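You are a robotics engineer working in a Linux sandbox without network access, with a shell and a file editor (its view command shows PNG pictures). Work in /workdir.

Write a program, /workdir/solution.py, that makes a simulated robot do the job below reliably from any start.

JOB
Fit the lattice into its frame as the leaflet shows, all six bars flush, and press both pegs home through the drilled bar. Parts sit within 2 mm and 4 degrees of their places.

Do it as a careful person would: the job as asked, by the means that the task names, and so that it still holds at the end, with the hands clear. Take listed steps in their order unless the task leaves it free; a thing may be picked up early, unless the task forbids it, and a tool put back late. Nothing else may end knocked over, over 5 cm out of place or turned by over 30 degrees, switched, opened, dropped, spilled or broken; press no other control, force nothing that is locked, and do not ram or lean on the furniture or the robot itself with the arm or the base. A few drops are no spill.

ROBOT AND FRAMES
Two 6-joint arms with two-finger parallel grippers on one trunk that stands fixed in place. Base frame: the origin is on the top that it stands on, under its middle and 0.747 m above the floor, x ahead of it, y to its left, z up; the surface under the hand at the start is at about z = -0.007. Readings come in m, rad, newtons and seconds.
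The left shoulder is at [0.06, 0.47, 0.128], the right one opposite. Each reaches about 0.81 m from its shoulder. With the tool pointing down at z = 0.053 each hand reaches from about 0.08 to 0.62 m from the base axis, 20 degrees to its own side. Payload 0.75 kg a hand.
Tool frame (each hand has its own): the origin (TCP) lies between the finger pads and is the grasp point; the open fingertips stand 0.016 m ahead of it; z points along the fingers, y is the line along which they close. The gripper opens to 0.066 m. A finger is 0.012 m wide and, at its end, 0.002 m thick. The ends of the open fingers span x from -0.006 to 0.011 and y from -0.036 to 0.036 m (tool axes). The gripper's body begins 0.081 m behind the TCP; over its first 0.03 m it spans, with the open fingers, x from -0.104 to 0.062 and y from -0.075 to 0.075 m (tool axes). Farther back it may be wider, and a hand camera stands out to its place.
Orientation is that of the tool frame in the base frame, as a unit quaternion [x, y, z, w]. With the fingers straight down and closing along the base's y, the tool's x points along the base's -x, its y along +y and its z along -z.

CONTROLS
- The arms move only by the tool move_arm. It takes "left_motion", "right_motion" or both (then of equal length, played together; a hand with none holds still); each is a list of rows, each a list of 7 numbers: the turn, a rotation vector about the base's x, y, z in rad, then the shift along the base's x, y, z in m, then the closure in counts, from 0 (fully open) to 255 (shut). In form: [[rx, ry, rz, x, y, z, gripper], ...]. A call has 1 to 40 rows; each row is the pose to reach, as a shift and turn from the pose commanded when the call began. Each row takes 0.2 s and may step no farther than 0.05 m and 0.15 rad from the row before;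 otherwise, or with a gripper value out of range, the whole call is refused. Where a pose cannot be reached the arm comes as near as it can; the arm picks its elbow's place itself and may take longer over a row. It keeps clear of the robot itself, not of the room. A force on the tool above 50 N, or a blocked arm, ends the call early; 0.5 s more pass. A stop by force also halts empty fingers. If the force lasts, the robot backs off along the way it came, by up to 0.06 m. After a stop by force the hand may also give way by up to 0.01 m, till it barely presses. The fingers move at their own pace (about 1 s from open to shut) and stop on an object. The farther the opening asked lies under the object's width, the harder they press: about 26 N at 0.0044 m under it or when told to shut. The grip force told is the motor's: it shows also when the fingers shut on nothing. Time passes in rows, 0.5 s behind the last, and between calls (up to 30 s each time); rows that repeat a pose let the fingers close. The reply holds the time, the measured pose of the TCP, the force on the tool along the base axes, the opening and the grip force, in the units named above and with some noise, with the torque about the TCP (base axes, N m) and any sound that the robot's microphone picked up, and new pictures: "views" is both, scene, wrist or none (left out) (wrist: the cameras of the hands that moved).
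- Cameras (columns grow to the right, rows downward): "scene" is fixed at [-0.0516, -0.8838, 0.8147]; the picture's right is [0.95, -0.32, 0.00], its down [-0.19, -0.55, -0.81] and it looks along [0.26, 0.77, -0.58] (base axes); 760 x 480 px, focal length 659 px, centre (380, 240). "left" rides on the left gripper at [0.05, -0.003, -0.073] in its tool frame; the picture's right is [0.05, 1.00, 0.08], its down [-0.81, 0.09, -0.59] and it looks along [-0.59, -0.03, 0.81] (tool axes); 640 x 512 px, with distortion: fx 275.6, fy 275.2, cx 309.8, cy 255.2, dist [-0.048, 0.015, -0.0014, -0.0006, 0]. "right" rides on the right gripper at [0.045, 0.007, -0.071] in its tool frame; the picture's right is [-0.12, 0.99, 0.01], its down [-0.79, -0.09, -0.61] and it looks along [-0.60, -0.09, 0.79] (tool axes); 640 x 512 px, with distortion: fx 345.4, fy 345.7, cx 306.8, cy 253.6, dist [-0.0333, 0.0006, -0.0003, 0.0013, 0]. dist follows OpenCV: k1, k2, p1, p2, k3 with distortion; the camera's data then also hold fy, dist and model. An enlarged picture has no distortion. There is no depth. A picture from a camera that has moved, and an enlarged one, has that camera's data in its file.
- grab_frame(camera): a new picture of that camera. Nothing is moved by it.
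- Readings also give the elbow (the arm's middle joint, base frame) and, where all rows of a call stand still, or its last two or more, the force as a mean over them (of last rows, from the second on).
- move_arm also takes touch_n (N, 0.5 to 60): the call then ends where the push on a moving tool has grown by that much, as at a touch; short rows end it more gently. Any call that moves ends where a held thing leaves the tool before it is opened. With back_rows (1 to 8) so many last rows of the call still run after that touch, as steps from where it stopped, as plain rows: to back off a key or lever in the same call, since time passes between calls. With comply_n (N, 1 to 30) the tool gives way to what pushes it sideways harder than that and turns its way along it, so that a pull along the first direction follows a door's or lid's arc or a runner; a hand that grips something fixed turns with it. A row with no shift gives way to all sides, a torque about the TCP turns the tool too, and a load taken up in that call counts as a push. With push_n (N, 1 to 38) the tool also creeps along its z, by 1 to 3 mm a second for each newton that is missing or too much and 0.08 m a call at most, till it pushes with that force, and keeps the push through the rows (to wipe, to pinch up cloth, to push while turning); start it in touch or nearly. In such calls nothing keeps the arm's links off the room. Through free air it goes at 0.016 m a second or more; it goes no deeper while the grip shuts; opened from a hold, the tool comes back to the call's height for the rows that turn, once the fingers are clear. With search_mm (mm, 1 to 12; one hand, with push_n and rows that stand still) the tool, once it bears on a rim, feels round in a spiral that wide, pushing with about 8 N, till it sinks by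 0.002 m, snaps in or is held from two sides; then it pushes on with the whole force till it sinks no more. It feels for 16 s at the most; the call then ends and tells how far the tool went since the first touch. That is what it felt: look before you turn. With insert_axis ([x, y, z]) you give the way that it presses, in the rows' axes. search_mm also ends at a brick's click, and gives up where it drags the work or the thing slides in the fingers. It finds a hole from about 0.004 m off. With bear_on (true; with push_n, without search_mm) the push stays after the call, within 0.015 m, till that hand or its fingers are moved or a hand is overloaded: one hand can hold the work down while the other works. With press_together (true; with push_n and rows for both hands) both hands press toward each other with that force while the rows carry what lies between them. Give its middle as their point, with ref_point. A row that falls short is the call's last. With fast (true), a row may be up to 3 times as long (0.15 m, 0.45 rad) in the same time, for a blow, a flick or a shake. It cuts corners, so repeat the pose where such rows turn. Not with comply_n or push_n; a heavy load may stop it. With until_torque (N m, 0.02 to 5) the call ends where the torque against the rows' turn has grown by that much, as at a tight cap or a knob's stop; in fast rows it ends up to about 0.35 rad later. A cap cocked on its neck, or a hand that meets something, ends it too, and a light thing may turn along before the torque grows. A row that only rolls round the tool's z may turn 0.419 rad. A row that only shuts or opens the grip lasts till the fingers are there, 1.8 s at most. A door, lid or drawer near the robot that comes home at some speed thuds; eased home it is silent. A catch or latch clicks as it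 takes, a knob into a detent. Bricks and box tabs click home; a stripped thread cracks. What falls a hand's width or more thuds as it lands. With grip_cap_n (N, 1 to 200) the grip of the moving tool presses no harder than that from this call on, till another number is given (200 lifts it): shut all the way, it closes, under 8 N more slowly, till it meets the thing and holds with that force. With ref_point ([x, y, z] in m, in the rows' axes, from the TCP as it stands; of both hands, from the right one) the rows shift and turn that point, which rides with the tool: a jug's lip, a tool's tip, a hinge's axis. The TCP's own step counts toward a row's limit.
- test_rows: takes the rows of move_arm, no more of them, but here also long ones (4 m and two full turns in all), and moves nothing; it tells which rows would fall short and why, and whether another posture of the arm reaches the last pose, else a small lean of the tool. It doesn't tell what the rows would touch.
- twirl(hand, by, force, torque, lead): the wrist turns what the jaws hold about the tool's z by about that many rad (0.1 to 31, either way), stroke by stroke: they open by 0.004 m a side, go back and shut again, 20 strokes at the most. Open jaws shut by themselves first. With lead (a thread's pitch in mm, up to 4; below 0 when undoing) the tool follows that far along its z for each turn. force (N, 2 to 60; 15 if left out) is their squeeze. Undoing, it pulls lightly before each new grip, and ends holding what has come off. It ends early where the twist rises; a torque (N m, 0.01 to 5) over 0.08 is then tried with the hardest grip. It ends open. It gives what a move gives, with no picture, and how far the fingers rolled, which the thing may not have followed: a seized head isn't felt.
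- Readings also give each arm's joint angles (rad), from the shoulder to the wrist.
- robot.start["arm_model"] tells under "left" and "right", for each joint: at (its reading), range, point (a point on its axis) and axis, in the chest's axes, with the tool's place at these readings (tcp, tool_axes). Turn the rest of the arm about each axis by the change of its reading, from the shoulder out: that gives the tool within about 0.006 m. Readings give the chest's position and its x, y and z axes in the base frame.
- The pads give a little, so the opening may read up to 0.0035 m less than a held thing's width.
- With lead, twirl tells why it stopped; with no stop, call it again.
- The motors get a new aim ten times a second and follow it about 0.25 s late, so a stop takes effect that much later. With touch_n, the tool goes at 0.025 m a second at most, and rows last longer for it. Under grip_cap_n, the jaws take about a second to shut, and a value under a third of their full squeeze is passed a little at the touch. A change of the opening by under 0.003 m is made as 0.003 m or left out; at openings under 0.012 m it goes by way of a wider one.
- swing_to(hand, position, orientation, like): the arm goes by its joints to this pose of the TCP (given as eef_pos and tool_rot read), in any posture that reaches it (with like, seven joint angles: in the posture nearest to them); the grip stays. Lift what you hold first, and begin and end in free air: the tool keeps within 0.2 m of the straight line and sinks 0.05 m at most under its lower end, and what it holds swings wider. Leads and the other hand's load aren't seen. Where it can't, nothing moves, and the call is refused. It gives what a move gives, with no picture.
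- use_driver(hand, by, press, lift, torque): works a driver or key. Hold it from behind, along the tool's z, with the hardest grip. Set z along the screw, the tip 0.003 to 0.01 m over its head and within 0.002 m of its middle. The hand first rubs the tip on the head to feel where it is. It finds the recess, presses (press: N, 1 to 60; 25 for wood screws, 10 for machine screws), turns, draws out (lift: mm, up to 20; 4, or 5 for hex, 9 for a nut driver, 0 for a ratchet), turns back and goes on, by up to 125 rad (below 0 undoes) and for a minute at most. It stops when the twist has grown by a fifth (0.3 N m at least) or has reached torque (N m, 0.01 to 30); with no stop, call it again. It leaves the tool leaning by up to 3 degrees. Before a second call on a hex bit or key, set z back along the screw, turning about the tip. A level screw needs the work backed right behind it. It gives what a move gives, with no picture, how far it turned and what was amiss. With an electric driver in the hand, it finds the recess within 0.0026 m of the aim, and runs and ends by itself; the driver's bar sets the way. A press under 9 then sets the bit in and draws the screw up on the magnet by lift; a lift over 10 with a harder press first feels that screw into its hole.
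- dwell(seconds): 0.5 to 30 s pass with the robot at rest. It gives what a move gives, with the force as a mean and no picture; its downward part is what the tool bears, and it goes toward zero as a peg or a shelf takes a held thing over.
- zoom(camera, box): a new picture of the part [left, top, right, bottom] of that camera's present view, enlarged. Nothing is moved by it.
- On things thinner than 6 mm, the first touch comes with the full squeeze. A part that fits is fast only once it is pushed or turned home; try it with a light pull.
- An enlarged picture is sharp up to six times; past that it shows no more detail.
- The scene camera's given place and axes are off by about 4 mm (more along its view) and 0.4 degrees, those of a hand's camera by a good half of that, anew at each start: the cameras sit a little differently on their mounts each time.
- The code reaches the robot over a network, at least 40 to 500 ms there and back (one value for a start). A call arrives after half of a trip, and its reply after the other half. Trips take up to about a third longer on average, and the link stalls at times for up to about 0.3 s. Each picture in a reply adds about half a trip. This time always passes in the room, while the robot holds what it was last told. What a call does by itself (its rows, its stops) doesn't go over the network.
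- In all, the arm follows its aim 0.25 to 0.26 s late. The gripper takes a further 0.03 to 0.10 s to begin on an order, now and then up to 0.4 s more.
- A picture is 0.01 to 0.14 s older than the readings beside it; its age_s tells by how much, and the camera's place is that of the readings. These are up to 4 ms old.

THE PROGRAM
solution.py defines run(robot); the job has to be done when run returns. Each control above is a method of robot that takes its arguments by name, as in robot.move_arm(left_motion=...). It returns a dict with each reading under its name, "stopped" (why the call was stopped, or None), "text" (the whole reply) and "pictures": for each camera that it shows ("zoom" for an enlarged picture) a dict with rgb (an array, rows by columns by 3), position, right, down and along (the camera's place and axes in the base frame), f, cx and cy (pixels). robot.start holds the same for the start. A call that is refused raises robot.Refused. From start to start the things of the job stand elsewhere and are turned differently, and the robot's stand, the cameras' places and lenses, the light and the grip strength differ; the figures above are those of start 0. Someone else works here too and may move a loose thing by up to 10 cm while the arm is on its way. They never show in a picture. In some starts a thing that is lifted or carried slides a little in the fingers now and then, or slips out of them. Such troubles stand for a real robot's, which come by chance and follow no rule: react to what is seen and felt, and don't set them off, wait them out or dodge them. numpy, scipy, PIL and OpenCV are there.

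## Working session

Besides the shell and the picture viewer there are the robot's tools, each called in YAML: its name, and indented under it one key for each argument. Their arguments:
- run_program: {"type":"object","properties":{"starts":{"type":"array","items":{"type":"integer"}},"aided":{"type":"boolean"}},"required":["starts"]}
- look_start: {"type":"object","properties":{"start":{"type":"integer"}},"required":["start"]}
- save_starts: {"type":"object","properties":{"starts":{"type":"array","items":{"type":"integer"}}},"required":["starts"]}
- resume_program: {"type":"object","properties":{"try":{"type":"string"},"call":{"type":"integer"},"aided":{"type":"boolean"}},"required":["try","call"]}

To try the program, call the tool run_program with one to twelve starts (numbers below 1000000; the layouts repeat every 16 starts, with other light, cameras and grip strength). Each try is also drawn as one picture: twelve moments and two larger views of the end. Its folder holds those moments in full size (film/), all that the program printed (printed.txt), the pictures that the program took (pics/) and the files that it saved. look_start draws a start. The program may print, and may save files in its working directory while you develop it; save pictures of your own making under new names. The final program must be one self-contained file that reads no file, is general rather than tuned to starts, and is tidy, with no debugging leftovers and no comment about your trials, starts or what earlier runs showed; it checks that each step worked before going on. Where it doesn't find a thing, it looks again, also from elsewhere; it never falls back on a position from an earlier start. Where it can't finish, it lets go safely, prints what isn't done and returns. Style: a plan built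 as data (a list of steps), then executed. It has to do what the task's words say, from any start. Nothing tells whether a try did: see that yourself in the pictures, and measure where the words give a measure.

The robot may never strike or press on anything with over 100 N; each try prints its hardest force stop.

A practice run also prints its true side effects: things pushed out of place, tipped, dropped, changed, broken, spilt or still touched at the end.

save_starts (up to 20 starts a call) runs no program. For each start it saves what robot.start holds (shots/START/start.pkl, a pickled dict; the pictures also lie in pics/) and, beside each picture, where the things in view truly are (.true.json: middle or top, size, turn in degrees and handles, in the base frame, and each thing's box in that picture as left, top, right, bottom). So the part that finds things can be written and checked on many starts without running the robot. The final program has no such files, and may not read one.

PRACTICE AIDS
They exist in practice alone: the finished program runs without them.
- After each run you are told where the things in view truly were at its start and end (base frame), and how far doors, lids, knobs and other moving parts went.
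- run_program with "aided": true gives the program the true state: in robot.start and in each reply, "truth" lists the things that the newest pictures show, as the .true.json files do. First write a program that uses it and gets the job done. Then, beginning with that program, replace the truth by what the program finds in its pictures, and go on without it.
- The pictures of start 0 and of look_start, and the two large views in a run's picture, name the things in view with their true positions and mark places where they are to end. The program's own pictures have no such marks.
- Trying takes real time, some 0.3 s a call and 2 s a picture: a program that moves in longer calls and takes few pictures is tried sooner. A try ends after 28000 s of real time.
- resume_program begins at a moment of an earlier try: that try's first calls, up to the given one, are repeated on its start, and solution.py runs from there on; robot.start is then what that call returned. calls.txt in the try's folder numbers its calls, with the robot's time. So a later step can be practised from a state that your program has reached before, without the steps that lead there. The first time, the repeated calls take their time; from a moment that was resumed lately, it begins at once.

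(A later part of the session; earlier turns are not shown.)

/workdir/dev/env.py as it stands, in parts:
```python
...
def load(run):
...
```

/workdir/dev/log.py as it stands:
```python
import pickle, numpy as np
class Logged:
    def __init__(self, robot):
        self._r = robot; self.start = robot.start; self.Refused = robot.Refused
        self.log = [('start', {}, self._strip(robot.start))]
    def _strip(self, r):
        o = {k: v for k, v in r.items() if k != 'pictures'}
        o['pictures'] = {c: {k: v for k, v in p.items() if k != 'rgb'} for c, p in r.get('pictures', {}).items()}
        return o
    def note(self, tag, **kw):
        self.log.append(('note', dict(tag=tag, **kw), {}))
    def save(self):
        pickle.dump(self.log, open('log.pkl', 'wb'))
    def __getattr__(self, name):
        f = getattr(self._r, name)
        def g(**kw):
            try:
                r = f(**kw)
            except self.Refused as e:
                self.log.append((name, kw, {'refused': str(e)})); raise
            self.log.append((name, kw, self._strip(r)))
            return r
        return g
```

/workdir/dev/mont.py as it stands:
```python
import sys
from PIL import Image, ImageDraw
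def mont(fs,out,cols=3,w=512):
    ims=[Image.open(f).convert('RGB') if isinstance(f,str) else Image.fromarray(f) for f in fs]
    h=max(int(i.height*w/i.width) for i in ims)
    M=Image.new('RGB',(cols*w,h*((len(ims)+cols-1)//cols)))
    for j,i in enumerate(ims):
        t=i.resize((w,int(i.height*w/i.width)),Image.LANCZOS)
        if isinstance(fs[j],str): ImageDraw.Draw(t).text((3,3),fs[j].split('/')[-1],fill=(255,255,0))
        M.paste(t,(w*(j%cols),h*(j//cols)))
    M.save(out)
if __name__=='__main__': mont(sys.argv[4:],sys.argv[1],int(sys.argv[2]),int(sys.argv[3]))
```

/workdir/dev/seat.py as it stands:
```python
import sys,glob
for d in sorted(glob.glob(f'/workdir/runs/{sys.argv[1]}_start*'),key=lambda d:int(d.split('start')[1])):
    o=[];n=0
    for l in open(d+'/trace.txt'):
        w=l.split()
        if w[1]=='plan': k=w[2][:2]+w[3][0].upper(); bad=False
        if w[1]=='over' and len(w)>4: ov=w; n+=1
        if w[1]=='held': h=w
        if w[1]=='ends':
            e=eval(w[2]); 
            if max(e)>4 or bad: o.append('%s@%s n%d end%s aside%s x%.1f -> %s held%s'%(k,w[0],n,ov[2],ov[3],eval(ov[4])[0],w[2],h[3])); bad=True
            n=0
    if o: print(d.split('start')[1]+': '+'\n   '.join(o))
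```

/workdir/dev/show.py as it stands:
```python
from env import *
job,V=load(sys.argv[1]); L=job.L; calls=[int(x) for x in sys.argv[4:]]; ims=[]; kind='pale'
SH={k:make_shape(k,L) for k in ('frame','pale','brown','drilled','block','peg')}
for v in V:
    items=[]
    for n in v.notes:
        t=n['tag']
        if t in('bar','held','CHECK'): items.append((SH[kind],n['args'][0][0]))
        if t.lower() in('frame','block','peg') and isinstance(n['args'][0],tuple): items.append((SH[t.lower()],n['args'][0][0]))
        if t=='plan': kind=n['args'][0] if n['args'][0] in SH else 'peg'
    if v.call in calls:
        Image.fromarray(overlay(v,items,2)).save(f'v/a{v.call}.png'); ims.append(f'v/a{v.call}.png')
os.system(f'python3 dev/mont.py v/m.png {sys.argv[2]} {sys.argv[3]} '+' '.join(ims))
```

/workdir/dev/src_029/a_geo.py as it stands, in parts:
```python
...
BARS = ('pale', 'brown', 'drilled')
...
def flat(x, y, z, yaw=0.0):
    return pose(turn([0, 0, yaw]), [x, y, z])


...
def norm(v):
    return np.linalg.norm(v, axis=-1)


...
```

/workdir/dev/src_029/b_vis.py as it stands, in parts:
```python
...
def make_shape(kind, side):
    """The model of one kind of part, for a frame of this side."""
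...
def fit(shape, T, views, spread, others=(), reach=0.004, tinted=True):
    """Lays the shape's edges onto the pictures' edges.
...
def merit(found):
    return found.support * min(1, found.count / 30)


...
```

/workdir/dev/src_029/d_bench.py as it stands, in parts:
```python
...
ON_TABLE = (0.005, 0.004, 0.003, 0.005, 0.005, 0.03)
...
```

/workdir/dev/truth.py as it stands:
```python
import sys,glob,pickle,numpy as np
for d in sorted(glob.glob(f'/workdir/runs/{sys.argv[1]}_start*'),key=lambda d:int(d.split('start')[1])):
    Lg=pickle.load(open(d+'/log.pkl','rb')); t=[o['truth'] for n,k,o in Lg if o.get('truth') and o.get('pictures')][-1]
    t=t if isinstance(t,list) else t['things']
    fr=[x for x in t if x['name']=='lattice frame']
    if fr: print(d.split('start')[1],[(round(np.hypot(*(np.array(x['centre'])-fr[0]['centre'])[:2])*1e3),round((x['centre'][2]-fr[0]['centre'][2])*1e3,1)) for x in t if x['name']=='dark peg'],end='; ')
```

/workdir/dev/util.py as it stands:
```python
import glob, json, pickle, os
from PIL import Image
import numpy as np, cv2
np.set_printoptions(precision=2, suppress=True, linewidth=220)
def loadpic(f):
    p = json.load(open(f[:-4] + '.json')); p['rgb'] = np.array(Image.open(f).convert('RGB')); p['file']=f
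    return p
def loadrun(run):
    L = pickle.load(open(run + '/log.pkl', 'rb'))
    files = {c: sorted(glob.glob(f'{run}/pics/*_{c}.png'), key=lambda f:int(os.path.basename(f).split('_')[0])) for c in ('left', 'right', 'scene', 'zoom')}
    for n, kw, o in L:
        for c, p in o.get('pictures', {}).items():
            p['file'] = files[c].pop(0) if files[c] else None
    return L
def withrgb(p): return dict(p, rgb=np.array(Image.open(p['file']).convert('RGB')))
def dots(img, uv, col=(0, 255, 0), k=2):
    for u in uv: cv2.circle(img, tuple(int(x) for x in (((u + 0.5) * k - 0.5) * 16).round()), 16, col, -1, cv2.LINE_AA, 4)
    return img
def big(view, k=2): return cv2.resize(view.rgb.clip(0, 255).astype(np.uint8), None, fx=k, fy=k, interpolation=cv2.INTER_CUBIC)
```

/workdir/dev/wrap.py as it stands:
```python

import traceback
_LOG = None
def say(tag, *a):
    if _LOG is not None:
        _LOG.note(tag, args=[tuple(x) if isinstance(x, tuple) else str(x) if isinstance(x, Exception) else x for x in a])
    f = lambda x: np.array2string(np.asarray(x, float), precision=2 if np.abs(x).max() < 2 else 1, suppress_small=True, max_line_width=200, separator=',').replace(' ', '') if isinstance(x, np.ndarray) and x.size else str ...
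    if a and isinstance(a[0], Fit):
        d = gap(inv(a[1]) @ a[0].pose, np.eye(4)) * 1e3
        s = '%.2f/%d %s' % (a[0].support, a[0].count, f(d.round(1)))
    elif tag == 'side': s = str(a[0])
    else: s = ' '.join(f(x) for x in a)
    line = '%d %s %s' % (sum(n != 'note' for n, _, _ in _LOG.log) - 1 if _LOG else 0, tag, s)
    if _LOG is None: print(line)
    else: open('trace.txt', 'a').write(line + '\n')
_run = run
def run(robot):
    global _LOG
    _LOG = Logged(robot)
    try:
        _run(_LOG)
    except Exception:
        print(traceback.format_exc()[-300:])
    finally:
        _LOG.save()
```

run_program:
  starts: [40,42,43,44,45,46,47,48,49,50,51,52]
  aided: true

```text
start 40: the program ran to its end; ended at 778 s after 304 calls; force stops 0; side effects: none; picture: runs/029_start40/film.png
truly, at the start (base frame, m): lattice frame middle [0.299, -0.107, 0.009], turned -107.0 degrees; pale lattice bar middle [0.331, 0.063, 0.009], turned -3.0 degrees; pale lattice bar middle [0.255, 0.251, 0.009], turned 149.0 degrees; pale lattice bar middle [0.354, -0.444, 0.009], turned 163.0 degrees; brown lattice bar middle [0.302, -0.303, 0.009], turned 167.0 degrees; drilled lattice bar middle [0.407, 0.112, 0.009], turned 175.0 degrees; brown lattice bar middle [0.249, -0.333, 0.009], turned -9.0 degrees; dark peg middle [0.454, 0.227, 0.025], turned 89.0 degrees; dark peg middle [0.494, 0.219, 0.025], turned 176.0 degrees; lattice leaflet middle [0.584, -0.208, 0.128], turned -97.0 degrees; peg block middle [0.474, 0.223, 0.008], turned -12.0 degrees; brass spacer middle [0.277, -0.512, 0.009], turned -142.0 degrees; brass spacer middle [0.223, -0.5, 0.009], turned -84.0 degrees
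truly, at the end (base frame, m): lattice frame middle [0.301, -0.095, 0.009], turned -109.0 degrees; pale lattice bar middle [0.301, -0.095, 0.009], turned -19.0 degrees; pale lattice bar middle [0.32, -0.043, 0.009], turned 161.0 degrees; pale lattice bar middle [0.283, -0.147, 0.009], turned 161.0 degrees; brown lattice bar middle [0.249, -0.077, 0.009], turned -109.0 degrees; drilled lattice bar middle [0.301, -0.095, 0.009], turned 71.0 degrees; brown lattice bar middle [0.353, -0.113, 0.009], turned 71.0 degrees; dark peg middle [0.338, 0.011, 0.017], turned 61.0 degrees; dark peg middle [0.264, -0.2, 0.017], turned 89.0 degrees; brass spacer middle [0.277, -0.512, 0.009], turned -142.0 degrees; brass spacer middle [0.223, -0.5, 0.009], turned -84.0 degrees; trial dowel middle [0.229, 0.573, 0.025], turned -74.0 degrees; trial dowel middle [0.263, 0.583, 0.025], turned -74.0 degrees; trial dowel middle [0.219, 0.607, 0.025], turned -74.0 degrees; trial dowel middle [0.254, 0.617, 0.025], turned -74.0 degrees; dowel block middle [0.258, 0.6, 0.008], turned 16.0 degrees
Trying to fit the second brown bar: the right arm stopped: stopped in row 1 (right hand): the held thing left the tool; the commanded pose is now the measured one
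Trying to fit the second brown bar: the brown bar does not go in
All steps are done.

start 42: the program ran to its end; ended at 537 s after 183 calls; force stops 0; side effects: none; picture: runs/029_start42/film.png
truly, at the start (base frame, m): lattice frame middle [0.318, -0.022, 0.007], turned -82.0 degrees; pale lattice bar middle [0.372, 0.428, 0.007], turned 171.0 degrees; pale lattice bar middle [0.36, 0.265, 0.007], turned -170.0 degrees; pale lattice bar middle [0.321, -0.312, 0.007], turned -178.0 degrees; brown lattice bar middle [0.372, 0.197, 0.007], turned 28.0 degrees; drilled lattice bar middle [0.385, -0.202, 0.007], turned 171.0 degrees; brown lattice bar middle [0.294, -0.26, 0.007], turned 3.0 degrees; dark peg middle [0.4, 0.327, 0.024], turned 161.0 degrees; dark peg middle [0.443, 0.328, 0.024], turned 141.0 degrees; peg block middle [0.422, 0.327, 0.006], turned 1.0 degrees; lattice leaflet middle [0.616, 0.002, 0.121], turned -87.0 degrees; brass spacer middle [0.372, -0.367, 0.006], turned -94.0 degrees; brass spacer middle [0.437, -0.367, 0.006], turned -76.0 degrees
truly, at the end (base frame, m): lattice frame middle [0.321, -0.02, 0.007], turned -82.0 degrees; pale lattice bar middle [0.312, 0.038, 0.007], turned -172.0 degrees; pale lattice bar middle [0.321, -0.02, 0.007], turned -172.0 degrees; pale lattice bar middle [0.329, -0.077, 0.007], turned -172.0 degrees; brown lattice bar middle [0.378, -0.011, 0.007], turned 98.0 degrees; drilled lattice bar middle [0.321, -0.02, 0.007], turned -81.0 degrees; brown lattice bar middle [0.263, -0.028, 0.007], turned 98.0 degrees; dark peg middle [0.338, -0.136, 0.015], turned 71.0 degrees; dark peg middle [0.303, 0.096, 0.015], turned 147.0 degrees; short rail blank middle [0.233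, -0.561, 0.007], turned -95.0 degrees; brass spacer middle [0.372, -0.367, 0.006], turned -94.0 degrees; red wedge middle [0.232, 0.625, 0.024], turned -140.0 degrees; peg block middle [0.42, 0.327, 0.006], turned 0.0 degrees; brass spacer middle [0.437, -0.367, 0.006], turned -76.0 degrees; dowel block middle [0.116, 0.628, 0.006], turned 13.0 degrees; guide bar middle [0.491, -0.562, 0.003], turned -74.0 degrees
All steps are done.

start 43: the program ran to its end; ended at 489 s after 194 calls; force stops 0; side effects: none; picture: runs/029_start43/film.png
truly, at the start (base frame, m): lattice frame middle [0.255, 0.029, 0.007], turned -74.0 degrees; pale lattice bar middle [0.26, 0.197, 0.007], turned 13.0 degrees; pale lattice bar middle [0.388, -0.239, 0.007], turned -177.0 degrees; pale lattice bar middle [0.278, -0.211, 0.007], turned -172.0 degrees; brown lattice bar middle [0.205, -0.149, 0.007], turned 12.0 degrees; drilled lattice bar middle [0.194, 0.253, 0.007], turned -169.0 degrees; brown lattice bar middle [0.288, 0.35, 0.007], turned -163.0 degrees; dark peg middle [0.073, 0.309, 0.022], turned 164.0 degrees; dark peg middle [0.113, 0.3, 0.022], turned -143.0 degrees; lattice leaflet middle [0.558, 0.076, 0.135], turned -85.0 degrees; brass spacer middle [0.403, -0.292, 0.006], turned -114.0 degrees; peg block middle [0.093, 0.304, 0.005], turned -13.0 degrees; brass spacer middle [0.237, -0.354, 0.006], turned -29.0 degrees
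truly, at the end (base frame, m): lattice frame middle [0.252, 0.026, 0.007], turned -74.0 degrees; pale lattice bar middle [0.238, 0.079, 0.007], turned 16.0 degrees; pale lattice bar middle [0.268, -0.027, 0.007], turned -164.0 degrees; pale lattice bar middle [0.253, 0.026, 0.007], turned -164.0 degrees; brown lattice bar middle [0.199, 0.011, 0.007], turned 106.0 degrees; drilled lattice bar middle [0.252, 0.026, 0.007], turned 106.0 degrees; brown lattice bar middle [0.306, 0.041, 0.007], turned 106.0 degrees; dark peg middle [0.222, 0.134, 0.014], turned -171.0 degrees; dark peg middle [0.283, -0.082, 0.014], turned -140.0 degrees; short rail blank middle [0.25, -0.514, 0.007], turned -67.0 degrees; brass spacer middle [0.237, -0.354, 0.006], turned -29.0 degrees; brass spacer middle [0.403, -0.292, 0.006], turned -114.0 degrees; peg block middle [0.092, 0.305, 0.005], turned -13.0 degrees; guide bar middle [0.483, -0.508, 0.003], turned -97.0 degrees; drill jig leaflet middle [0.644, -0.513, 0.135], turned -82.0 degrees; bush block middle [0.396, -0.777, 0.006], turned 8.0 degrees
All steps are done.

start 44: the program ran to its end; ended at 584 s after 194 calls; force stops 0; side effects: none; picture: runs/029_start44/film.png
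truly, at the start (base frame, m): lattice frame middle [0.251, 0.0, 0.004], turned 93.0 degrees; pale lattice bar middle [0.507, -0.277, 0.004], turned -164.0 degrees; pale lattice bar middle [0.33, -0.194, 0.004], turned 7.0 degrees; pale lattice bar middle [0.177, 0.267, 0.004], turned 7.0 degrees; brown lattice bar middle [0.278, 0.153, 0.004], turned 178.0 degrees; drilled lattice bar middle [0.261, 0.228, 0.004], turned -164.0 degrees; brown lattice bar middle [0.354, -0.235, 0.004], turned 13.0 degrees; dark peg middle [0.235, 0.354, 0.019], turned -133.0 degrees; dark peg middle [0.273, 0.341, 0.019], turned 44.0 degrees; lattice leaflet middle [0.559, 0.052, 0.135], turned -81.0 degrees; peg block middle [0.254, 0.348, 0.002], turned -19.0 degrees; brass spacer middle [0.388, -0.416, 0.003], turned -89.0 degrees; brass spacer middle [0.295, -0.45, 0.003], turned -79.0 degrees
truly, at the end (base frame, m): lattice frame middle [0.251, 0.003, 0.004], turned 95.0 degrees; pale lattice bar middle [0.255, -0.052, 0.004], turned -175.0 degrees; pale lattice bar middle [0.251, 0.003, 0.004], turned 5.0 degrees; pale lattice bar middle [0.246, 0.058, 0.004], turned 5.0 degrees; brown lattice bar middle [0.306, 0.007, 0.004], turned 95.0 degrees; drilled lattice bar middle [0.251, 0.003, 0.004], turned 95.0 degrees; brown lattice bar middle [0.196, -0.002, 0.004], turned 95.0 degrees; dark peg middle [0.26, -0.108, 0.011], turned -175.0 degrees; dark peg middle [0.241, 0.114, 0.011], turned 11.0 degrees; brass spacer middle [0.295, -0.45, 0.003], turned -79.0 degrees; peg block middle [0.253, 0.348, 0.002], turned -19.0 degrees; brass spacer middle [0.388, -0.416, 0.003], turned -89.0 degrees; short rail blank middle [0.285, -0.64, 0.004], turned -85.0 degrees; guide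 bar middle [0.492, -0.573, -0.001], turned -74.0 degrees
All steps are done.

start 45: the program ran to its end; ended at 572 s after 218 calls; force stops 0; side effects: none; picture: runs/029_start45/film.png
truly, at the start (base frame, m): lattice frame middle [0.344, -0.08, 0.003], turned -98.0 degrees; pale lattice bar middle [0.353, 0.131, 0.003], turned 178.0 degrees; pale lattice bar middle [0.378, -0.255, 0.003], turned 178.0 degrees; pale lattice bar middle [0.372, 0.167, 0.003], turned -2.0 degrees; brown lattice bar middle [0.342, 0.079, 0.003], turned -5.0 degrees; drilled lattice bar middle [0.28, -0.391, 0.003], turned 167.0 degrees; brown lattice bar middle [0.227, -0.31, 0.003], turned 3.0 degrees; dark peg middle [0.302, 0.256, 0.018], turned 55.0 degrees; dark peg middle [0.336, 0.233, 0.018], turned 121.0 degrees; peg block middle [0.319, 0.244, 0.001], turned -33.0 degrees; lattice leaflet middle [0.633, -0.138, 0.132], turned -96.0 degrees; brass spacer middle [0.279, -0.438, 0.002], turned -56.0 degrees; brass spacer middle [0.363, -0.46, 0.002], turned -145.0 degrees
truly, at the end (base frame, m): lattice frame middle [0.338, -0.067, 0.003], turned -97.0 degrees; pale lattice bar middle [0.338, -0.067, 0.003], turned 173.0 degrees; pale lattice bar middle [0.331, -0.121, 0.003], turned 173.0 degrees; pale lattice bar middle [0.345, -0.013, 0.003], turned -7.0 degrees; brown lattice bar middle [0.284, -0.06, 0.003], turned -97.0 degrees; drilled lattice bar middle [0.338, -0.067, 0.003], turned -97.0 degrees; brown lattice bar middle [0.392, -0.074, 0.003], turned 83.0 degrees; dark peg middle [0.351, 0.043, 0.01], turned 48.0 degrees; brass spacer middle [0.279, -0.438, 0.002], turned -56.0 degrees; brass spacer middle [0.363, -0.46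, 0.002], turned -145.0 degrees; dowel block middle [0.272, 0.569, 0.002], turned -17.0 degrees; red wedge middle [0.399, 0.541, 0.021], turned -47.0 degrees; peg block middle [0.318, 0.246, 0.001], turned -33.0 degrees; short rail blank middle [0.154, -0.646, 0.002], turned -91.0 degrees; guide bar middle [0.38, -0.647, -0.001], turned -102.0 degrees; drill jig leaflet middle [0.568, -0.713, 0.132], turned -96.0 degrees
Trying to fit the drilled bar: the right arm stopped: stopped in row 15 (right hand): the held thing left the tool; the commanded pose is now the measured one
All steps are done.

start 46: the program ran to its end; ended at 516 s after 199 calls; force stops 0; side effects: none; picture: runs/029_start46/film.png
truly, at the start (base frame, m): lattice frame middle [0.205, 0.001, 0.007], turned 6.0 degrees; pale lattice bar middle [0.309, 0.179, 0.007], turned 1.0 degrees; pale lattice bar middle [0.328, 0.239, 0.007], turned 11.0 degrees; pale lattice bar middle [0.291, -0.293, 0.007], turned -162.0 degrees; brown lattice bar middle [0.282, 0.305, 0.007], turned 12.0 degrees; drilled lattice bar middle [0.341, -0.153, 0.007], turned 7.0 degrees; brown lattice bar middle [0.204, -0.218, 0.007], turned 14.0 degrees; dark peg middle [0.268, 0.381, 0.023], turned 40.0 degrees; dark peg middle [0.31, 0.378, 0.023], turned 102.0 degrees; peg block middle [0.289, 0.38, 0.005], turned -4.0 degrees; lattice leaflet middle [0.588, 0.036, 0.127], turned -85.0 degrees; red wedge middle [0.231, 0.692, 0.021], turned -110.0 degrees; brass spacer middle [0.274, -0.348, 0.007], turned -93.0 degrees; brass spacer middle [0.336, -0.345, 0.007], turned -74.0 degrees; dowel block middle [0.092, 0.673, 0.006], turned -29.0 degrees
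truly, at the end (base frame, m): lattice frame middle [0.205, -0.001, 0.007], turned 5.0 degrees; pale lattice bar middle [0.205, -0.002, 0.007], turned -85.0 degrees; pale lattice bar middle [0.261, 0.003, 0.007], turned -85.0 degrees; pale lattice bar middle [0.149, -0.007, 0.007], turned -85.0 degrees; brown lattice bar middle [0.2, 0.055, 0.007], turned 5.0 degrees; drilled lattice bar middle [0.205, -0.001, 0.007], turned 5.0 degrees; brown lattice bar middle [0.21, -0.058, 0.007], turned 5.0 degrees; dark peg middle [0.092, -0.011, 0.015], turned -9.0 degrees; peg block middle [0.286, 0.38, 0.005], turned -5.0 degrees; brass spacer middle [0.274, -0.348, 0.007], turned -93.0 degrees; brass spacer middle [0.336, -0.345, 0.007], turned -74.0 degrees; short rail blank middle [0.293, -0.586, 0.006], turned -90.0 degrees; red wedge middle [0.231, 0.692, 0.021], turned -110.0 degrees; guide bar middle [0.489, -0.556, 0.002], turned -95.0 degrees; dowel block middle [0.092, 0.673, 0.006], turned -29.0 degrees; drill jig leaflet middle [0.648, -0.542, 0.127], turned -85.0 degrees
Trying to fit the first pale bar: the pale bar is not where it was
All steps are done.

start 47: the program ran to its end; ended at 526 s after 178 calls; force stops 0; side effects: none; picture: runs/029_start47/film.png
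truly, at the start (base frame, m): lattice frame middle [0.221, 0.021, 0.003], turned 95.0 degrees; pale lattice bar middle [0.275, 0.185, 0.003], turned 1.0 degrees; pale lattice bar middle [0.229, 0.23, 0.003], turned 11.0 degrees; pale lattice bar middle [0.435, 0.408, 0.003], turned 171.0 degrees; brown lattice bar middle [0.337, -0.298, 0.003], turned -6.0 degrees; drilled lattice bar middle [0.311, -0.151, 0.003], turned 172.0 degrees; brown lattice bar middle [0.303, -0.23, 0.003], turned 9.0 degrees; dark peg middle [0.352, 0.307, 0.02], turned -40.0 degrees; dark peg middle [0.384, 0.334, 0.02], turned 57.0 degrees; peg block middle [0.368, 0.321, 0.002], turned 40.0 degrees; lattice leaflet middle [0.557, 0.042, 0.117], turned -85.0 degrees; brass spacer middle [0.304, -0.373, 0.004], turned -48.0 degrees; brass spacer middle [0.251, -0.39, 0.004], turned -113.0 degrees
truly, at the end (base frame, m): lattice frame middle [0.222, 0.02, 0.003], turned 94.0 degrees; pale lattice bar middle [0.226, -0.037, 0.003], turned 4.0 degrees; pale lattice bar middle [0.222, 0.02, 0.003], turned 4.0 degrees; pale lattice bar middle [0.219, 0.076, 0.003], turned -176.0 degrees; brown lattice bar middle [0.166, 0.016, 0.003], turned 94.0 degrees; drilled lattice bar middle [0.223, 0.02, 0.003], turned -86.0 degrees; brown lattice bar middle [0.279, 0.023, 0.003], turned 94.0 degrees; dark peg middle [0.23, -0.095, 0.011], turned -115.0 degrees; dark peg middle [0.215, 0.134, 0.011], turned 59.0 degrees; brass spacer middle [0.251, -0.39, 0.004], turned -113.0 degrees; brass spacer middle [0.304, -0.373, 0.004], turned -48.0 degrees; peg block middle [0.366, 0.321, 0.002], turned 39.0 degrees; short rail blank middle [0.208, -0.634, 0.002], turned -57.0 degrees; guide bar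 middle [0.451, -0.574, 0.0], turned -88.0 degrees; drill jig leaflet middle [0.607, -0.546, 0.117], turned -85.0 degrees; dowel block middle [0.02, 0.684, 0.003], turned 27.0 degrees
All steps are done.

start 48: the program ran to its end; ended at 518 s after 208 calls; force stops 0; side effects: none; picture: runs/029_start48/film.png
truly, at the start (base frame, m): lattice frame middle [0.301, 0.055, 0.004], turned -91.0 degrees; pale lattice bar middle [0.205, 0.239, 0.004], turned 23.0 degrees; pale lattice bar middle [0.256, -0.146, 0.004], turned 176.0 degrees; pale lattice bar middle [0.269, -0.096, 0.004], turned -1.0 degrees; brown lattice bar middle [0.307, 0.315, 0.004], turned 4.0 degrees; drilled lattice bar middle [0.189, -0.224, 0.004], turned 2.0 degrees; brown lattice bar middle [0.282, 0.52, 0.004], turned -24.0 degrees; dark peg middle [0.195, 0.376, 0.018], turned 122.0 degrees; dark peg middle [0.232, 0.367, 0.018], turned -95.0 degrees; lattice leaflet middle [0.542, 0.03, 0.124], turned -87.0 degrees; peg block middle [0.213, 0.372, 0.002], turned -14.0 degrees; brass spacer middle [0.317, -0.294, 0.005], turned -135.0 degrees
truly, at the end (base frame, m): lattice frame middle [0.298, 0.049, 0.004], turned -91.0 degrees; pale lattice bar middle [0.3, 0.101, 0.004], turned -1.0 degrees; pale lattice bar middle [0.297, -0.003, 0.004], turned 179.0 degrees; pale lattice bar middle [0.298, 0.049, 0.004], turned -1.0 degrees; brown lattice bar middle [0.35, 0.048, 0.004], turned -91.0 degrees; drilled lattice bar middle [0.298, 0.049, 0.004], turned 89.0 degrees; brown lattice bar middle [0.247, 0.05, 0.004], turned -91.0 degrees; dark peg middle [0.3, 0.154, 0.011], turned 106.0 degrees; peg block middle [0.212, 0.374, 0.002], turned -14.0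 degrees; brass spacer middle [0.195, -0.323, 0.005], turned -114.0 degrees; brass spacer middle [0.317, -0.294, 0.005], turned -135.0 degrees; guide bar middle [0.412, -0.486, 0.0], turned -104.0 degrees; short rail blank middle [0.186, -0.601, 0.003], turned -124.0 degrees; drill jig leaflet middle [0.575, -0.533, 0.124], turned -90.0 degrees; red wedge middle [0.283, 0.737, 0.022], turned -111.0 degrees; dowel block middle [0.084, 0.725, 0.004], turned 56.0 degrees
Trying to fit the first brown bar: the brown bar is not where it was
All steps are done.

start 49: the program ran to its end; ended at 547 s after 209 calls; force stops 0; side effects: none; picture: runs/029_start49/film.png
truly, at the start (base frame, m): lattice frame middle [0.248, 0.004, 0.002], turned -95.0 degrees; pale lattice bar middle [0.29, 0.164, 0.002], turned 1.0 degrees; pale lattice bar middle [0.284, 0.236, 0.002], turned 10.0 degrees; pale lattice bar middle [0.214, -0.246, 0.002], turned -171.0 degrees; brown lattice bar middle [0.234, -0.19, 0.002], turned 7.0 degrees; drilled lattice bar middle [0.441, 0.405, 0.002], turned -171.0 degrees; brown lattice bar middle [0.288, -0.322, 0.002], turned -11.0 degrees; dark peg middle [0.384, 0.331, 0.018], turned 115.0 degrees; dark peg middle [0.425, 0.34, 0.018], turned -25.0 degrees; peg block middle [0.404, 0.336, 0.0], turned 13.0 degrees; lattice leaflet middle [0.571, -0.005, 0.128], turned -91.0 degrees; brass spacer middle [0.356, -0.392, 0.002], turned -143.0 degrees; brass spacer middle [0.239, -0.386, 0.002], turned -35.0 degrees
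truly, at the end (base frame, m): lattice frame middle [0.25, -0.001, 0.002], turned -95.0 degrees; pale lattice bar middle [0.249, -0.001, 0.002], turned -5.0 degrees; pale lattice bar middle [0.254, 0.054, 0.002], turned -5.0 degrees; pale lattice bar middle [0.245, -0.057, 0.002], turned 175.0 degrees; brown lattice bar middle [0.194, 0.004, 0.002], turned 85.0 degrees; drilled lattice bar middle [0.249, -0.001, 0.002], turned 85.0 degrees; brown lattice bar middle [0.305, -0.006, 0.002], turned 85.0 degrees; dark peg middle [0.24, -0.114, 0.01], turned 66.0 degrees; dark peg middle [0.259, 0.111, 0.01], turned -11.0 degrees; brass spacer middle [0.239, -0.386, 0.002], turned -35.0 degrees; brass spacer middle [0.356, -0.392, 0.002], turned -143.0 degrees; peg block middle [0.405, 0.336, 0.0], turned 13.0 degrees; short rail blank middle [0.206, -0.618, 0.002], turned -117.0 degrees; red wedge middle [0.305, 0.661, 0.019], turned -135.0 degrees; guide bar middle [0.409, -0.618, -0.002], turned -99.0 degrees; dowel block middle [0.091, 0.675, 0.001], turned 25.0 degrees
Trying to fit the second pale bar: the pale bar is not where it was
All steps are done.

start 50: the program ran to its end; ended at 474 s after 194 calls; force stops 0; side effects: none; picture: runs/029_start50/film.png
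truly, at the start (base frame, m): lattice frame middle [0.251, 0.013, 0.008], turned -72.0 degrees; pale lattice bar middle [0.22, 0.18, 0.008], turned 18.0 degrees; pale lattice bar middle [0.412, -0.248, 0.008], turned -175.0 degrees; pale lattice bar middle [0.31, -0.179, 0.008], turned 9.0 degrees; brown lattice bar middle [0.203, 0.233, 0.008], turned 22.0 degrees; drilled lattice bar middle [0.301, -0.131, 0.008], turned 14.0 degrees; brown lattice bar middle [0.065, 0.272, 0.008], turned -176.0 degrees; dark peg middle [0.206, 0.359, 0.024], turned -152.0 degrees; dark peg middle [0.246, 0.363, 0.024], turned -109.0 degrees; lattice leaflet middle [0.552, 0.051, 0.136], turned -77.0 degrees; peg block middle [0.226, 0.361, 0.006], turned 6.0 degrees; brass spacer middle [0.297, -0.304, 0.007], turned -90.0 degrees; brass spacer middle [0.389, -0.32, 0.007], turned -124.0 degrees
truly, at the end (base frame, m): lattice frame middle [0.252, 0.009, 0.008], turned -72.0 degrees; pale lattice bar middle [0.236, 0.061, 0.008], turned 18.0 degrees; pale lattice bar middle [0.269, -0.043, 0.008], turned -162.0 degrees; pale lattice bar middle [0.252, 0.009, 0.008], turned 18.0 degrees; brown lattice bar middle [0.2, -0.008, 0.008], turned -73.0 degrees; drilled lattice bar middle [0.252, 0.009, 0.008], turned 108.0 degrees; brown lattice bar middle [0.304, 0.025, 0.008], turned 108.0 degrees; dark peg middle [0.285, -0.096, 0.015], turned -175.0 degrees; dark peg middle [0.219, 0.115, 0.016], turned -143.0 degrees; peg block middle [0.226, 0.362, 0.006], turned 6.0 degrees; brass spacer middle [0.297, -0.304, 0.007], turned -90.0 degrees; short rail blank middle [0.263, -0.595, 0.008], turned -95.0 degrees; brass spacer middle [0.389, -0.32, 0.007], turned -124.0 degrees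; guide bar middle [0.476, -0.517, 0.004], turned -78.0 degrees; trial dowel middle [-0.001, 0.619, 0.022], turned -63.0 degrees; dowel block middle [-0.039, 0.619, 0.006], turned 27.0 degrees
All steps are done.

start 51: the program ran to its end; ended at 744 s after 248 calls; force stops 0; side effects: none; picture: runs/029_start51/film.png
truly, at the start (base frame, m): lattice frame middle [0.317, -0.006, 0.007], turned -77.0 degrees; pale lattice bar middle [0.28, -0.187, 0.007], turned -166.0 degrees; pale lattice bar middle [0.418, -0.249, 0.007], turned 13.0 degrees; pale lattice bar middle [0.298, 0.222, 0.007], turned -164.0 degrees; brown lattice bar middle [0.291, 0.157, 0.007], turned -162.0 degrees; drilled lattice bar middle [0.154, 0.241, 0.007], turned -174.0 degrees; brown lattice bar middle [0.46, -0.197, 0.007], turned 10.0 degrees; dark peg middle [0.298, 0.322, 0.023], turned 45.0 degrees; dark peg middle [0.337, 0.338, 0.023], turned 135.0 degrees; lattice leaflet middle [0.585, 0.108, 0.133], turned -79.0 degrees; brass spacer middle [0.379, -0.327, 0.006], turned -83.0 degrees; peg block middle [0.317, 0.33, 0.005], turned 22.0 degrees; brass spacer middle [0.445, -0.322, 0.006], turned -108.0 degrees
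truly, at the end (base frame, m): lattice frame middle [0.314, 0.0, 0.007], turned -76.0 degrees; pale lattice bar middle [0.314, 0.0, 0.007], turned -166.0 degrees; pale lattice bar middle [0.327, -0.055, 0.007], turned 14.0 degrees; pale lattice bar middle [0.3, 0.055, 0.007], turned -166.0 degrees; brown lattice bar middle [0.369, 0.014, 0.007], turned 104.0 degrees; drilled lattice bar middle [0.313, 0.0, 0.007], turned 104.0 degrees; brown lattice bar middle [0.258, -0.014, 0.007], turned 104.0 degrees; dark peg middle [0.286, 0.112, 0.015], turned 17.0 degrees; dark peg middle [0.341, -0.111, 0.015], turned 43.0 degrees; peg block middle [0.317, 0.333, 0.005], turned 22.0 degrees; brass spacer middle [0.379, -0.327, 0.006], turned -83.0 degrees; short rail blank middle [0.283, -0.619, 0.007], turned -88.0 degrees; red wedge middle [0.219, 0.654, 0.022], turned -87.0 degrees; brass spacer middle [0.445, -0.322, 0.006], turned -108.0 degrees; dowel block middle [0.017, 0.62, 0.006], turned 8.0 degrees; trial dowel middle [-0.016, 0.597, 0.023], turned -82.0 degrees
Trying to fit the first pale bar: the left arm stopped: stopped in row 1 (left hand): the held thing left the tool; the commanded pose is now the measured one
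Trying to fit the first pale bar: the pale bar is not where it was
Trying to fit the third pale bar: the right arm stopped: stopped in row 12 (right hand): the held thing left the tool; the commanded pose is now the measured one
All steps are done.

start 52: the program ran to its end; ended at 461 s after 181 calls; force stops 0; side effects: none; picture: runs/029_start52/film.png
truly, at the start (base frame, m): lattice frame middle [0.21, 0.007, 0.003], turned 98.0 degrees; pale lattice bar middle [0.281, -0.143, 0.003], turned -172.0 degrees; pale lattice bar middle [0.34, -0.278, 0.003], turned -155.0 degrees; pale lattice bar middle [0.195, 0.191, 0.003], turned 7.0 degrees; brown lattice bar middle [0.342, 0.328, 0.003], turned -170.0 degrees; drilled lattice bar middle [0.234, 0.231, 0.003], turned -170.0 degrees; brown lattice bar middle [0.311, -0.204, 0.003], turned 16.0 degrees; dark peg middle [0.1, 0.305, 0.018], turned -60.0 degrees; dark peg middle [0.139, 0.307, 0.018], turned -72.0 degrees; lattice leaflet middle [0.495, 0.089, 0.122], turned -79.0 degrees; peg block middle [0.12, 0.306, 0.002], turned 2.0 degrees; brass spacer middle [0.373, -0.333, 0.003], turned -86.0 degrees; brass spacer middle [0.26, -0.388, 0.003], turned -108.0 degrees
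truly, at the end (base frame, m): lattice frame middle [0.21, 0.006, 0.003], turned 98.0 degrees; pale lattice bar middle [0.209, 0.006, 0.003], turned -172.0 degrees; pale lattice bar middle [0.217, -0.046, 0.003], turned -172.0 degrees; pale lattice bar middle [0.202, 0.059, 0.003], turned 8.0 degrees; brown lattice bar middle [0.262, 0.013, 0.003], turned 98.0 degrees; drilled lattice bar middle [0.21, 0.006, 0.003], turned 98.0 degrees; brown lattice bar middle [0.157, -0.001, 0.003], turned 98.0 degrees; dark peg middle [0.195, 0.112, 0.011], turned -54.0 degrees; dark peg middle [0.224, -0.1, 0.011], turned -83.0 degrees; brass spacer middle [0.26, -0.388, 0.003], turned -108.0 degrees; short rail blank middle [0.218, -0.564, 0.004], turned -105.0 degrees; brass spacer middle [0.373, -0.333, 0.003], turned -86.0 degrees; peg block middle [0.121, 0.307, 0.002], turned 1.0 degrees; guide bar middle [0.508, -0.529, 0.0], turned -84.0 degrees; drill jig leaflet middle [0.637, -0.512, 0.122], turned -80.0 degrees; bush block middle [0.394, -0.781, 0.002], turned 10.0 degrees
All steps are done.
```

```bash
cd /workdir && python3 dev/truth.py 029; echo; python3 dev/seat.py 029 | cut -c1-110; sed -n '/TROUBLE the right/,/does not go in/p' runs/029_start40/trace.txt | grep -v -E "over|frame" | cut -c1-100 | head -24
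```

```text
40 [(112, 8.0), (111, 8.0)]; 42 [(117, 8.0), (117, 8.0)]; 43 [(112, 7.0), (112, 7.0)]; 44 [(111, 7.0), (111, 7.0)]; 45 [(111, 7.0), (110, 7.0)]; 46 [(114, 7.0), (113, 8.0)]; 47 [(115, 8.0), (114, 8.0)]; 48 [(105, 7.0), (104, 7.0)]; 49 [(113, 8.0), (112, 8.0)]; 50 [(110, 7.0), (111, 8.0)]; 51 [(115, 8.0), (114, 8.0)]; 52 [(107, 8.0), (107, 8.0)]; 
40: brR@127 n4 end1 aside[-0.34,0.25] x0.4 -> [8.5,23.5] held[-0.,0.1,1.4,-0.,-48.9,2.2]
   brR@135 n3 end-1 aside[-0.12,0.35] x0.1 -> [-4.8,10.1] held[-0.,-0.,0.9,-0.,-53.9,0.9]
   brR@137 n0 end-1 aside[-0.12,0.35] x0.1 -> [-5.1,10.4] held[-0.,-0.,1.1,-0.,-53.3,0.4]
   brR@144 n2 end1 aside[0.15,0.18] x-0.4 -> [4.8,19.3] held[-0.,0.,1.3,-0.,-42.8,-0.3]
   brR@146 n0 end1 aside[0.15,0.18] x-0.4 -> [7.5,16.] held[-0.,-0.,0.2,0.,-5.3,-1.2]
   brR@155 n4 end-1 aside[0.12,0.44] x0.0 -> [-7.5,10.4] held[-0.,-0.1,-0.3,-0.,-56.3,0.3]
   brR@157 n0 end-1 aside[0.12,0.44] x0.0 -> [-4.6,9.2] held[-0.,0.,2.3,-0.,-45.5,-1.6]
   brR@165 n3 end-1 aside[-0.17,0.47] x-0.2 -> [-5.4,11.1] held[-0.,-0.1,1.3,0.,-62.8,-1.5]
   brR@167 n0 end-1 aside[-0.17,0.47] x-0.2 -> [-3.5,9.6] held[-0.,-0.1,1.7,-0.,-45.6,-2.1]
   brR@182 n4 end1 aside[-0.21,0.47] x-0.4 -> [2.3,22.3] held[-0.,-0.1,0.7,0.,-58.4,-1.3]
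   brR@184 n0 end1 aside[-0.21,0.47] x-0.4 -> [8.,15.3] held[-0.,-0.1,0.,0.,1.3,-3.8]
97 TROUBLE the right arm stopped: stopped in row 1 (right hand): the held thing left the tool; the c
113 refound 0.95/1740 [-0.5,0.2,-0.4,-1.9,-2.6,-0.3]
113 candidate brown 1.35 [0.23,-0.33,0.01] -0.09 [-0.53,-1.44]
113 candidate brown 1.27 [0.41,0.11,0.01] -0.11 [-0.21,0.06]
113 holes 1.34
113 candidate block 1.23 [0.48,0.22,0.01] [1.,1.]
113 candidate block 0.95 [0.35,-0.59,0.01] [0.,0.]
113 candidate block 0.85 [0.26,0.58,0.01] [0.,0.]
113 plan brown right 0.5 0.0 [-5.,72.2]
114 bar 0.98/191 [-0.5,-0.9,0.3,-0.,-2.6,-0.1]
114 holes 0.04
115 bar 0.85/132 [-0.,-1.8,-2.7,-0.8,1.3,-1.6]
117 grasp [1.3,1.3,0.9,0.1,0.9,-4.7]
120 held 0.84/117 [-0.3,-0.5,1.,-0.,43.8,-0.1]
127 held 0.94/114 [-0.,0.1,1.4,-0.,-48.9,2.2]
127 ends [8.5,23.5]
129 held 0.92/109 [-0.,-0.,0.3,-0.,-4.5,-0.2]
135 held 0.90/94 [-0.,-0.,0.9,-0.,-53.9,0.9]
135 ends [-4.8,10.1]
135 sweep 
137 held 0.93/88 [-0.,-0.,1.1,-0.,-53.3,0.4]
137 ends [-5.1,10.4]
139 held 0.92/94 [-0.,0.,0.4,-0.,-2.6,-0.5]
144 held 0.94/90 [-0.,0.,1.3,-0.,-42.8,-0.3]
```

```bash
cd /workdir && cat > dev/rel.py <<'E'
import pickle,sys,numpy as np
Lg=[x for x in pickle.load(open(f'/workdir/runs/{sys.argv[1]}/log.pkl','rb')) if x[0]!='note']
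for k in map(int,sys.argv[2:]):
    o=Lg[k][2]; t=o['truth']; t=t if isinstance(t,list) else t['things']; a='left' if 'left_motion' in Lg[k][1] else 'right'
    fr=([x for x in t if x['name']=='lattice frame']+[dict(centre=[0,0,0],yaw=0)])[0]
    b=min([x for x in t if x['name'].endswith(('lattice bar','peg'))],key=lambda x:np.linalg.norm(np.array(x['centre'])-o[a+'_eef_pos']))
    d=(np.array(b['centre'])-fr['centre'])*1e3; y=np.radians(fr['yaw']); R=np.array([[np.cos(y),np.sin(y),0],[-np.sin(y),np.cos(y),0],[0,0,1]])
    print(k,fr['centre'],fr['yaw'],(R@d).round(1),b['yaw'],b['tilt'],'tcp',((np.array(b['centre'])-o[a+'_eef_pos'])*1e3).round(),o[a+'_ft_force'])
E
python3 dev/rel.py 029_start40 117 118 119 120 126 127 134 135 143 144; python3 dev/show.py runs/029_start40 3 500 115 120 135
```

```text
117 [0.291, -0.108, 0.009] -107.0 [216.1  76.5   0. ] -4.0 0 tcp [ 77. -14. -12.] [-0.8, 1.8, 3.6]
118 [0.291, -0.108, 0.009] -107.0 [216.1  76.5   0. ] -4.0 0 tcp [ 77. -14. -12.] [-1.3, -0.1, 4.9]
119 [0.291, -0.108, 0.009] -107.0 [219.2  76.4  29. ] -4.0 0 tcp [ 77. -12. -12.] [-1.4, 2.0, -5.2]
120 [0.291, -0.108, 0.009] -107.0 [-55.9  53.   62. ] 73.0 3 tcp [ 23.  64. -15.] [-4.2, -7.1, -0.8]
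126 [0.291, -0.109, 0.009] -107.0 [0. 0. 0.] -17.0 0 tcp [-49.  15. -26.] [-0.5, 2.7, 12.8]
127 [0.292, -0.108, 0.009] -107.0 [0. 0. 0.] -17.0 1 tcp [-48.  15. -26.] [-6.6, -6.9, 32.9]
134 [0.292, -0.108, 0.009] -107.0 [0.7 1.2 0. ] -17.0 0 tcp [-45.  27. -17.] [-5.1, -8.2, 3.7]
135 [0.293, -0.108, 0.009] -107.0 [0. 0. 0.] -17.0 0 tcp [-44.  28. -12.] [-0.3, -1.6, 19.3]
143 [0.293, -0.107, 0.009] -107.0 [0. 0. 0.] -17.0 0 tcp [-49.  15. -20.] [2.3, 4.7, 7.6]
144 [0.293, -0.107, 0.009] -107.0 [-1.2  0.7  0. ] -17.0 1 tcp [-48.  15. -20.] [-5.8, -7.9, 29.2]
```

View /workdir/v/m.png

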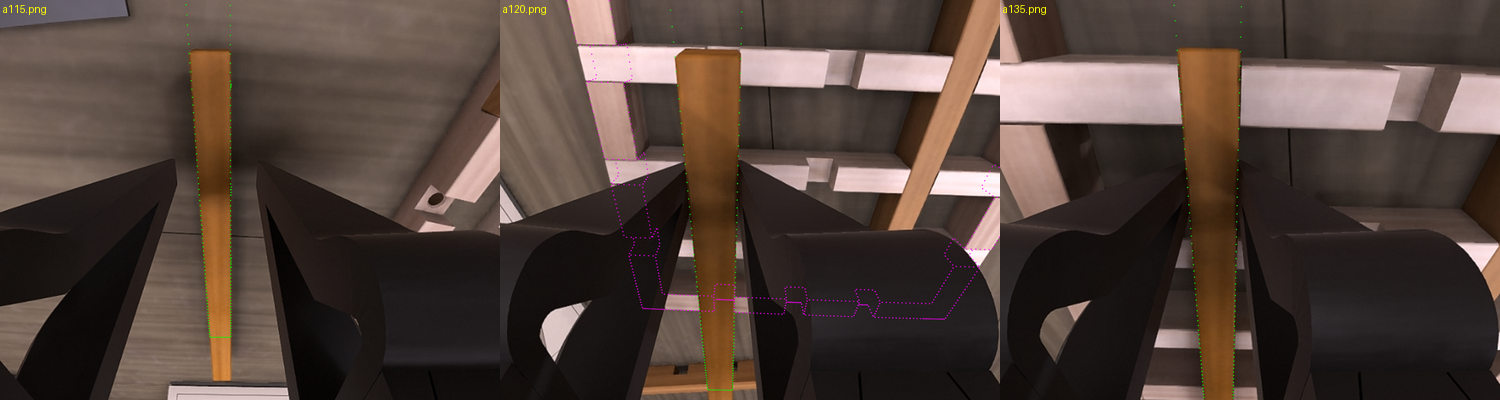

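```bash
cd /workdir && python3 - <<'E'
import glob,collections,numpy as np
C=collections.Counter(); S=collections.defaultdict(list)
for f in glob.glob('runs/02[0589]_*/trace.txt')+glob.glob('runs/019_*/trace.txt'):
    b=[]
    for l in open(f):
        w=l.split()
        if w[1]=='plan': b=[]; k=w[2]
        if w[1]=='bar': b.append(float(w[2].split('/')[0]))
        if w[1]=='grasp' and len(b)==2: S[k].append(b[1]); b=[]
        if w[1]=='TROUBLE' and 'where it was' in l: C[len(b)]+=1; S['moved%d'%len(b)].append(b[-1] if b else 0)
for k,v in S.items(): print(k,len(v),np.sort(v)[:10] if 'moved' not in k else np.sort(v))
E
cat > dev/t22.py <<'E'
from env import *
R=[]
for run in sorted(glob.glob('runs/029_*')+glob.glob('runs/028_*')):
  job,V=load(run); kind=None; nb=0
  for v in V:
    for n in v.notes:
        if n['tag']=='bar':
            nb+=1
            if nb==2 and kind in BARS:
                sh=make_shape(kind,job.L); T=n['args'][0][0]; sp=(0.0001,*ON_TABLE[1:])
                xs=np.arange(-20,21)*0.005
                m=np.array([merit(fit(sh,T@flat(x,0,0),[v],(0.003,*ON_TABLE[1:]),reach=0.002,tinted=False)) for x in xs])
                near=m[19:22].max(); far=np.where(abs(xs)>0.012,m,0)
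                if n['args'][0][1]>0.75: R.append((round(far.max()-near,2),run[5:],v.call,kind,round(near,2),round(xs[far.argmax()]*1e3)))
R.sort(reverse=True); print(len(R),R[:8],np.percentile([r[0] for r in R],[10,50,90]))
E
time python3 dev/t22.py
```

```text
pale 162 [0.94 0.94 0.96 0.96 0.97 0.97 0.97 0.97 0.97 0.97]
brown 106 [0.76 0.77 0.85 0.9  0.91 0.92 0.93 0.93 0.94 0.94]
drilled 53 [0.89 0.9  0.92 0.95 0.95 0.95 0.96 0.96 0.96 0.97]
toppled 8 [0.85 0.86 0.88 0.9  0.92 0.93 0.99 1.  ]
moved1 1 [0.61]
moved0 1 [0]
moved2 18 [0.05 0.07 0.11 0.12 0.12 0.13 0.13 0.14 0.16 0.19 0.27 0.31 0.32 0.38
 0.4  0.4  0.56 0.69]Traceback (most recent call last):
  File "/workdir/dev/t22.py", line 15, in <module>
    R.sort(reverse=True); print(len(R),R[:8],np.percentile([r[0] for r in R],[10,50,90]))
                                             ~~~~~~~~~~~~~^^^^^^^^^^^^^^^^^^^^^^^^^^^^^^
    return _quantile_unchecked(
        a, q, axis, out, overwrite_input, method, keepdims, weights)
    return _ureduce(a,
                    func=_quantile_ureduce_func,
    ...<5 lines>...
                    overwrite_input=overwrite_input,
                    method=method)
    r = func(a, **kwargs)
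    result = _quantile(arr,
                       quantiles=q,
    ...<2 lines>...
                       out=out,
                       weights=wgt)
    slices_having_nans = np.isnan(arr[-1, ...])
                                  ~~~^^^^^^^^^
IndexError: index -1 is out of bounds for axis 0 with size 0

real	0m59.745s
user	0m58.522s
sys	0m0.903s
```

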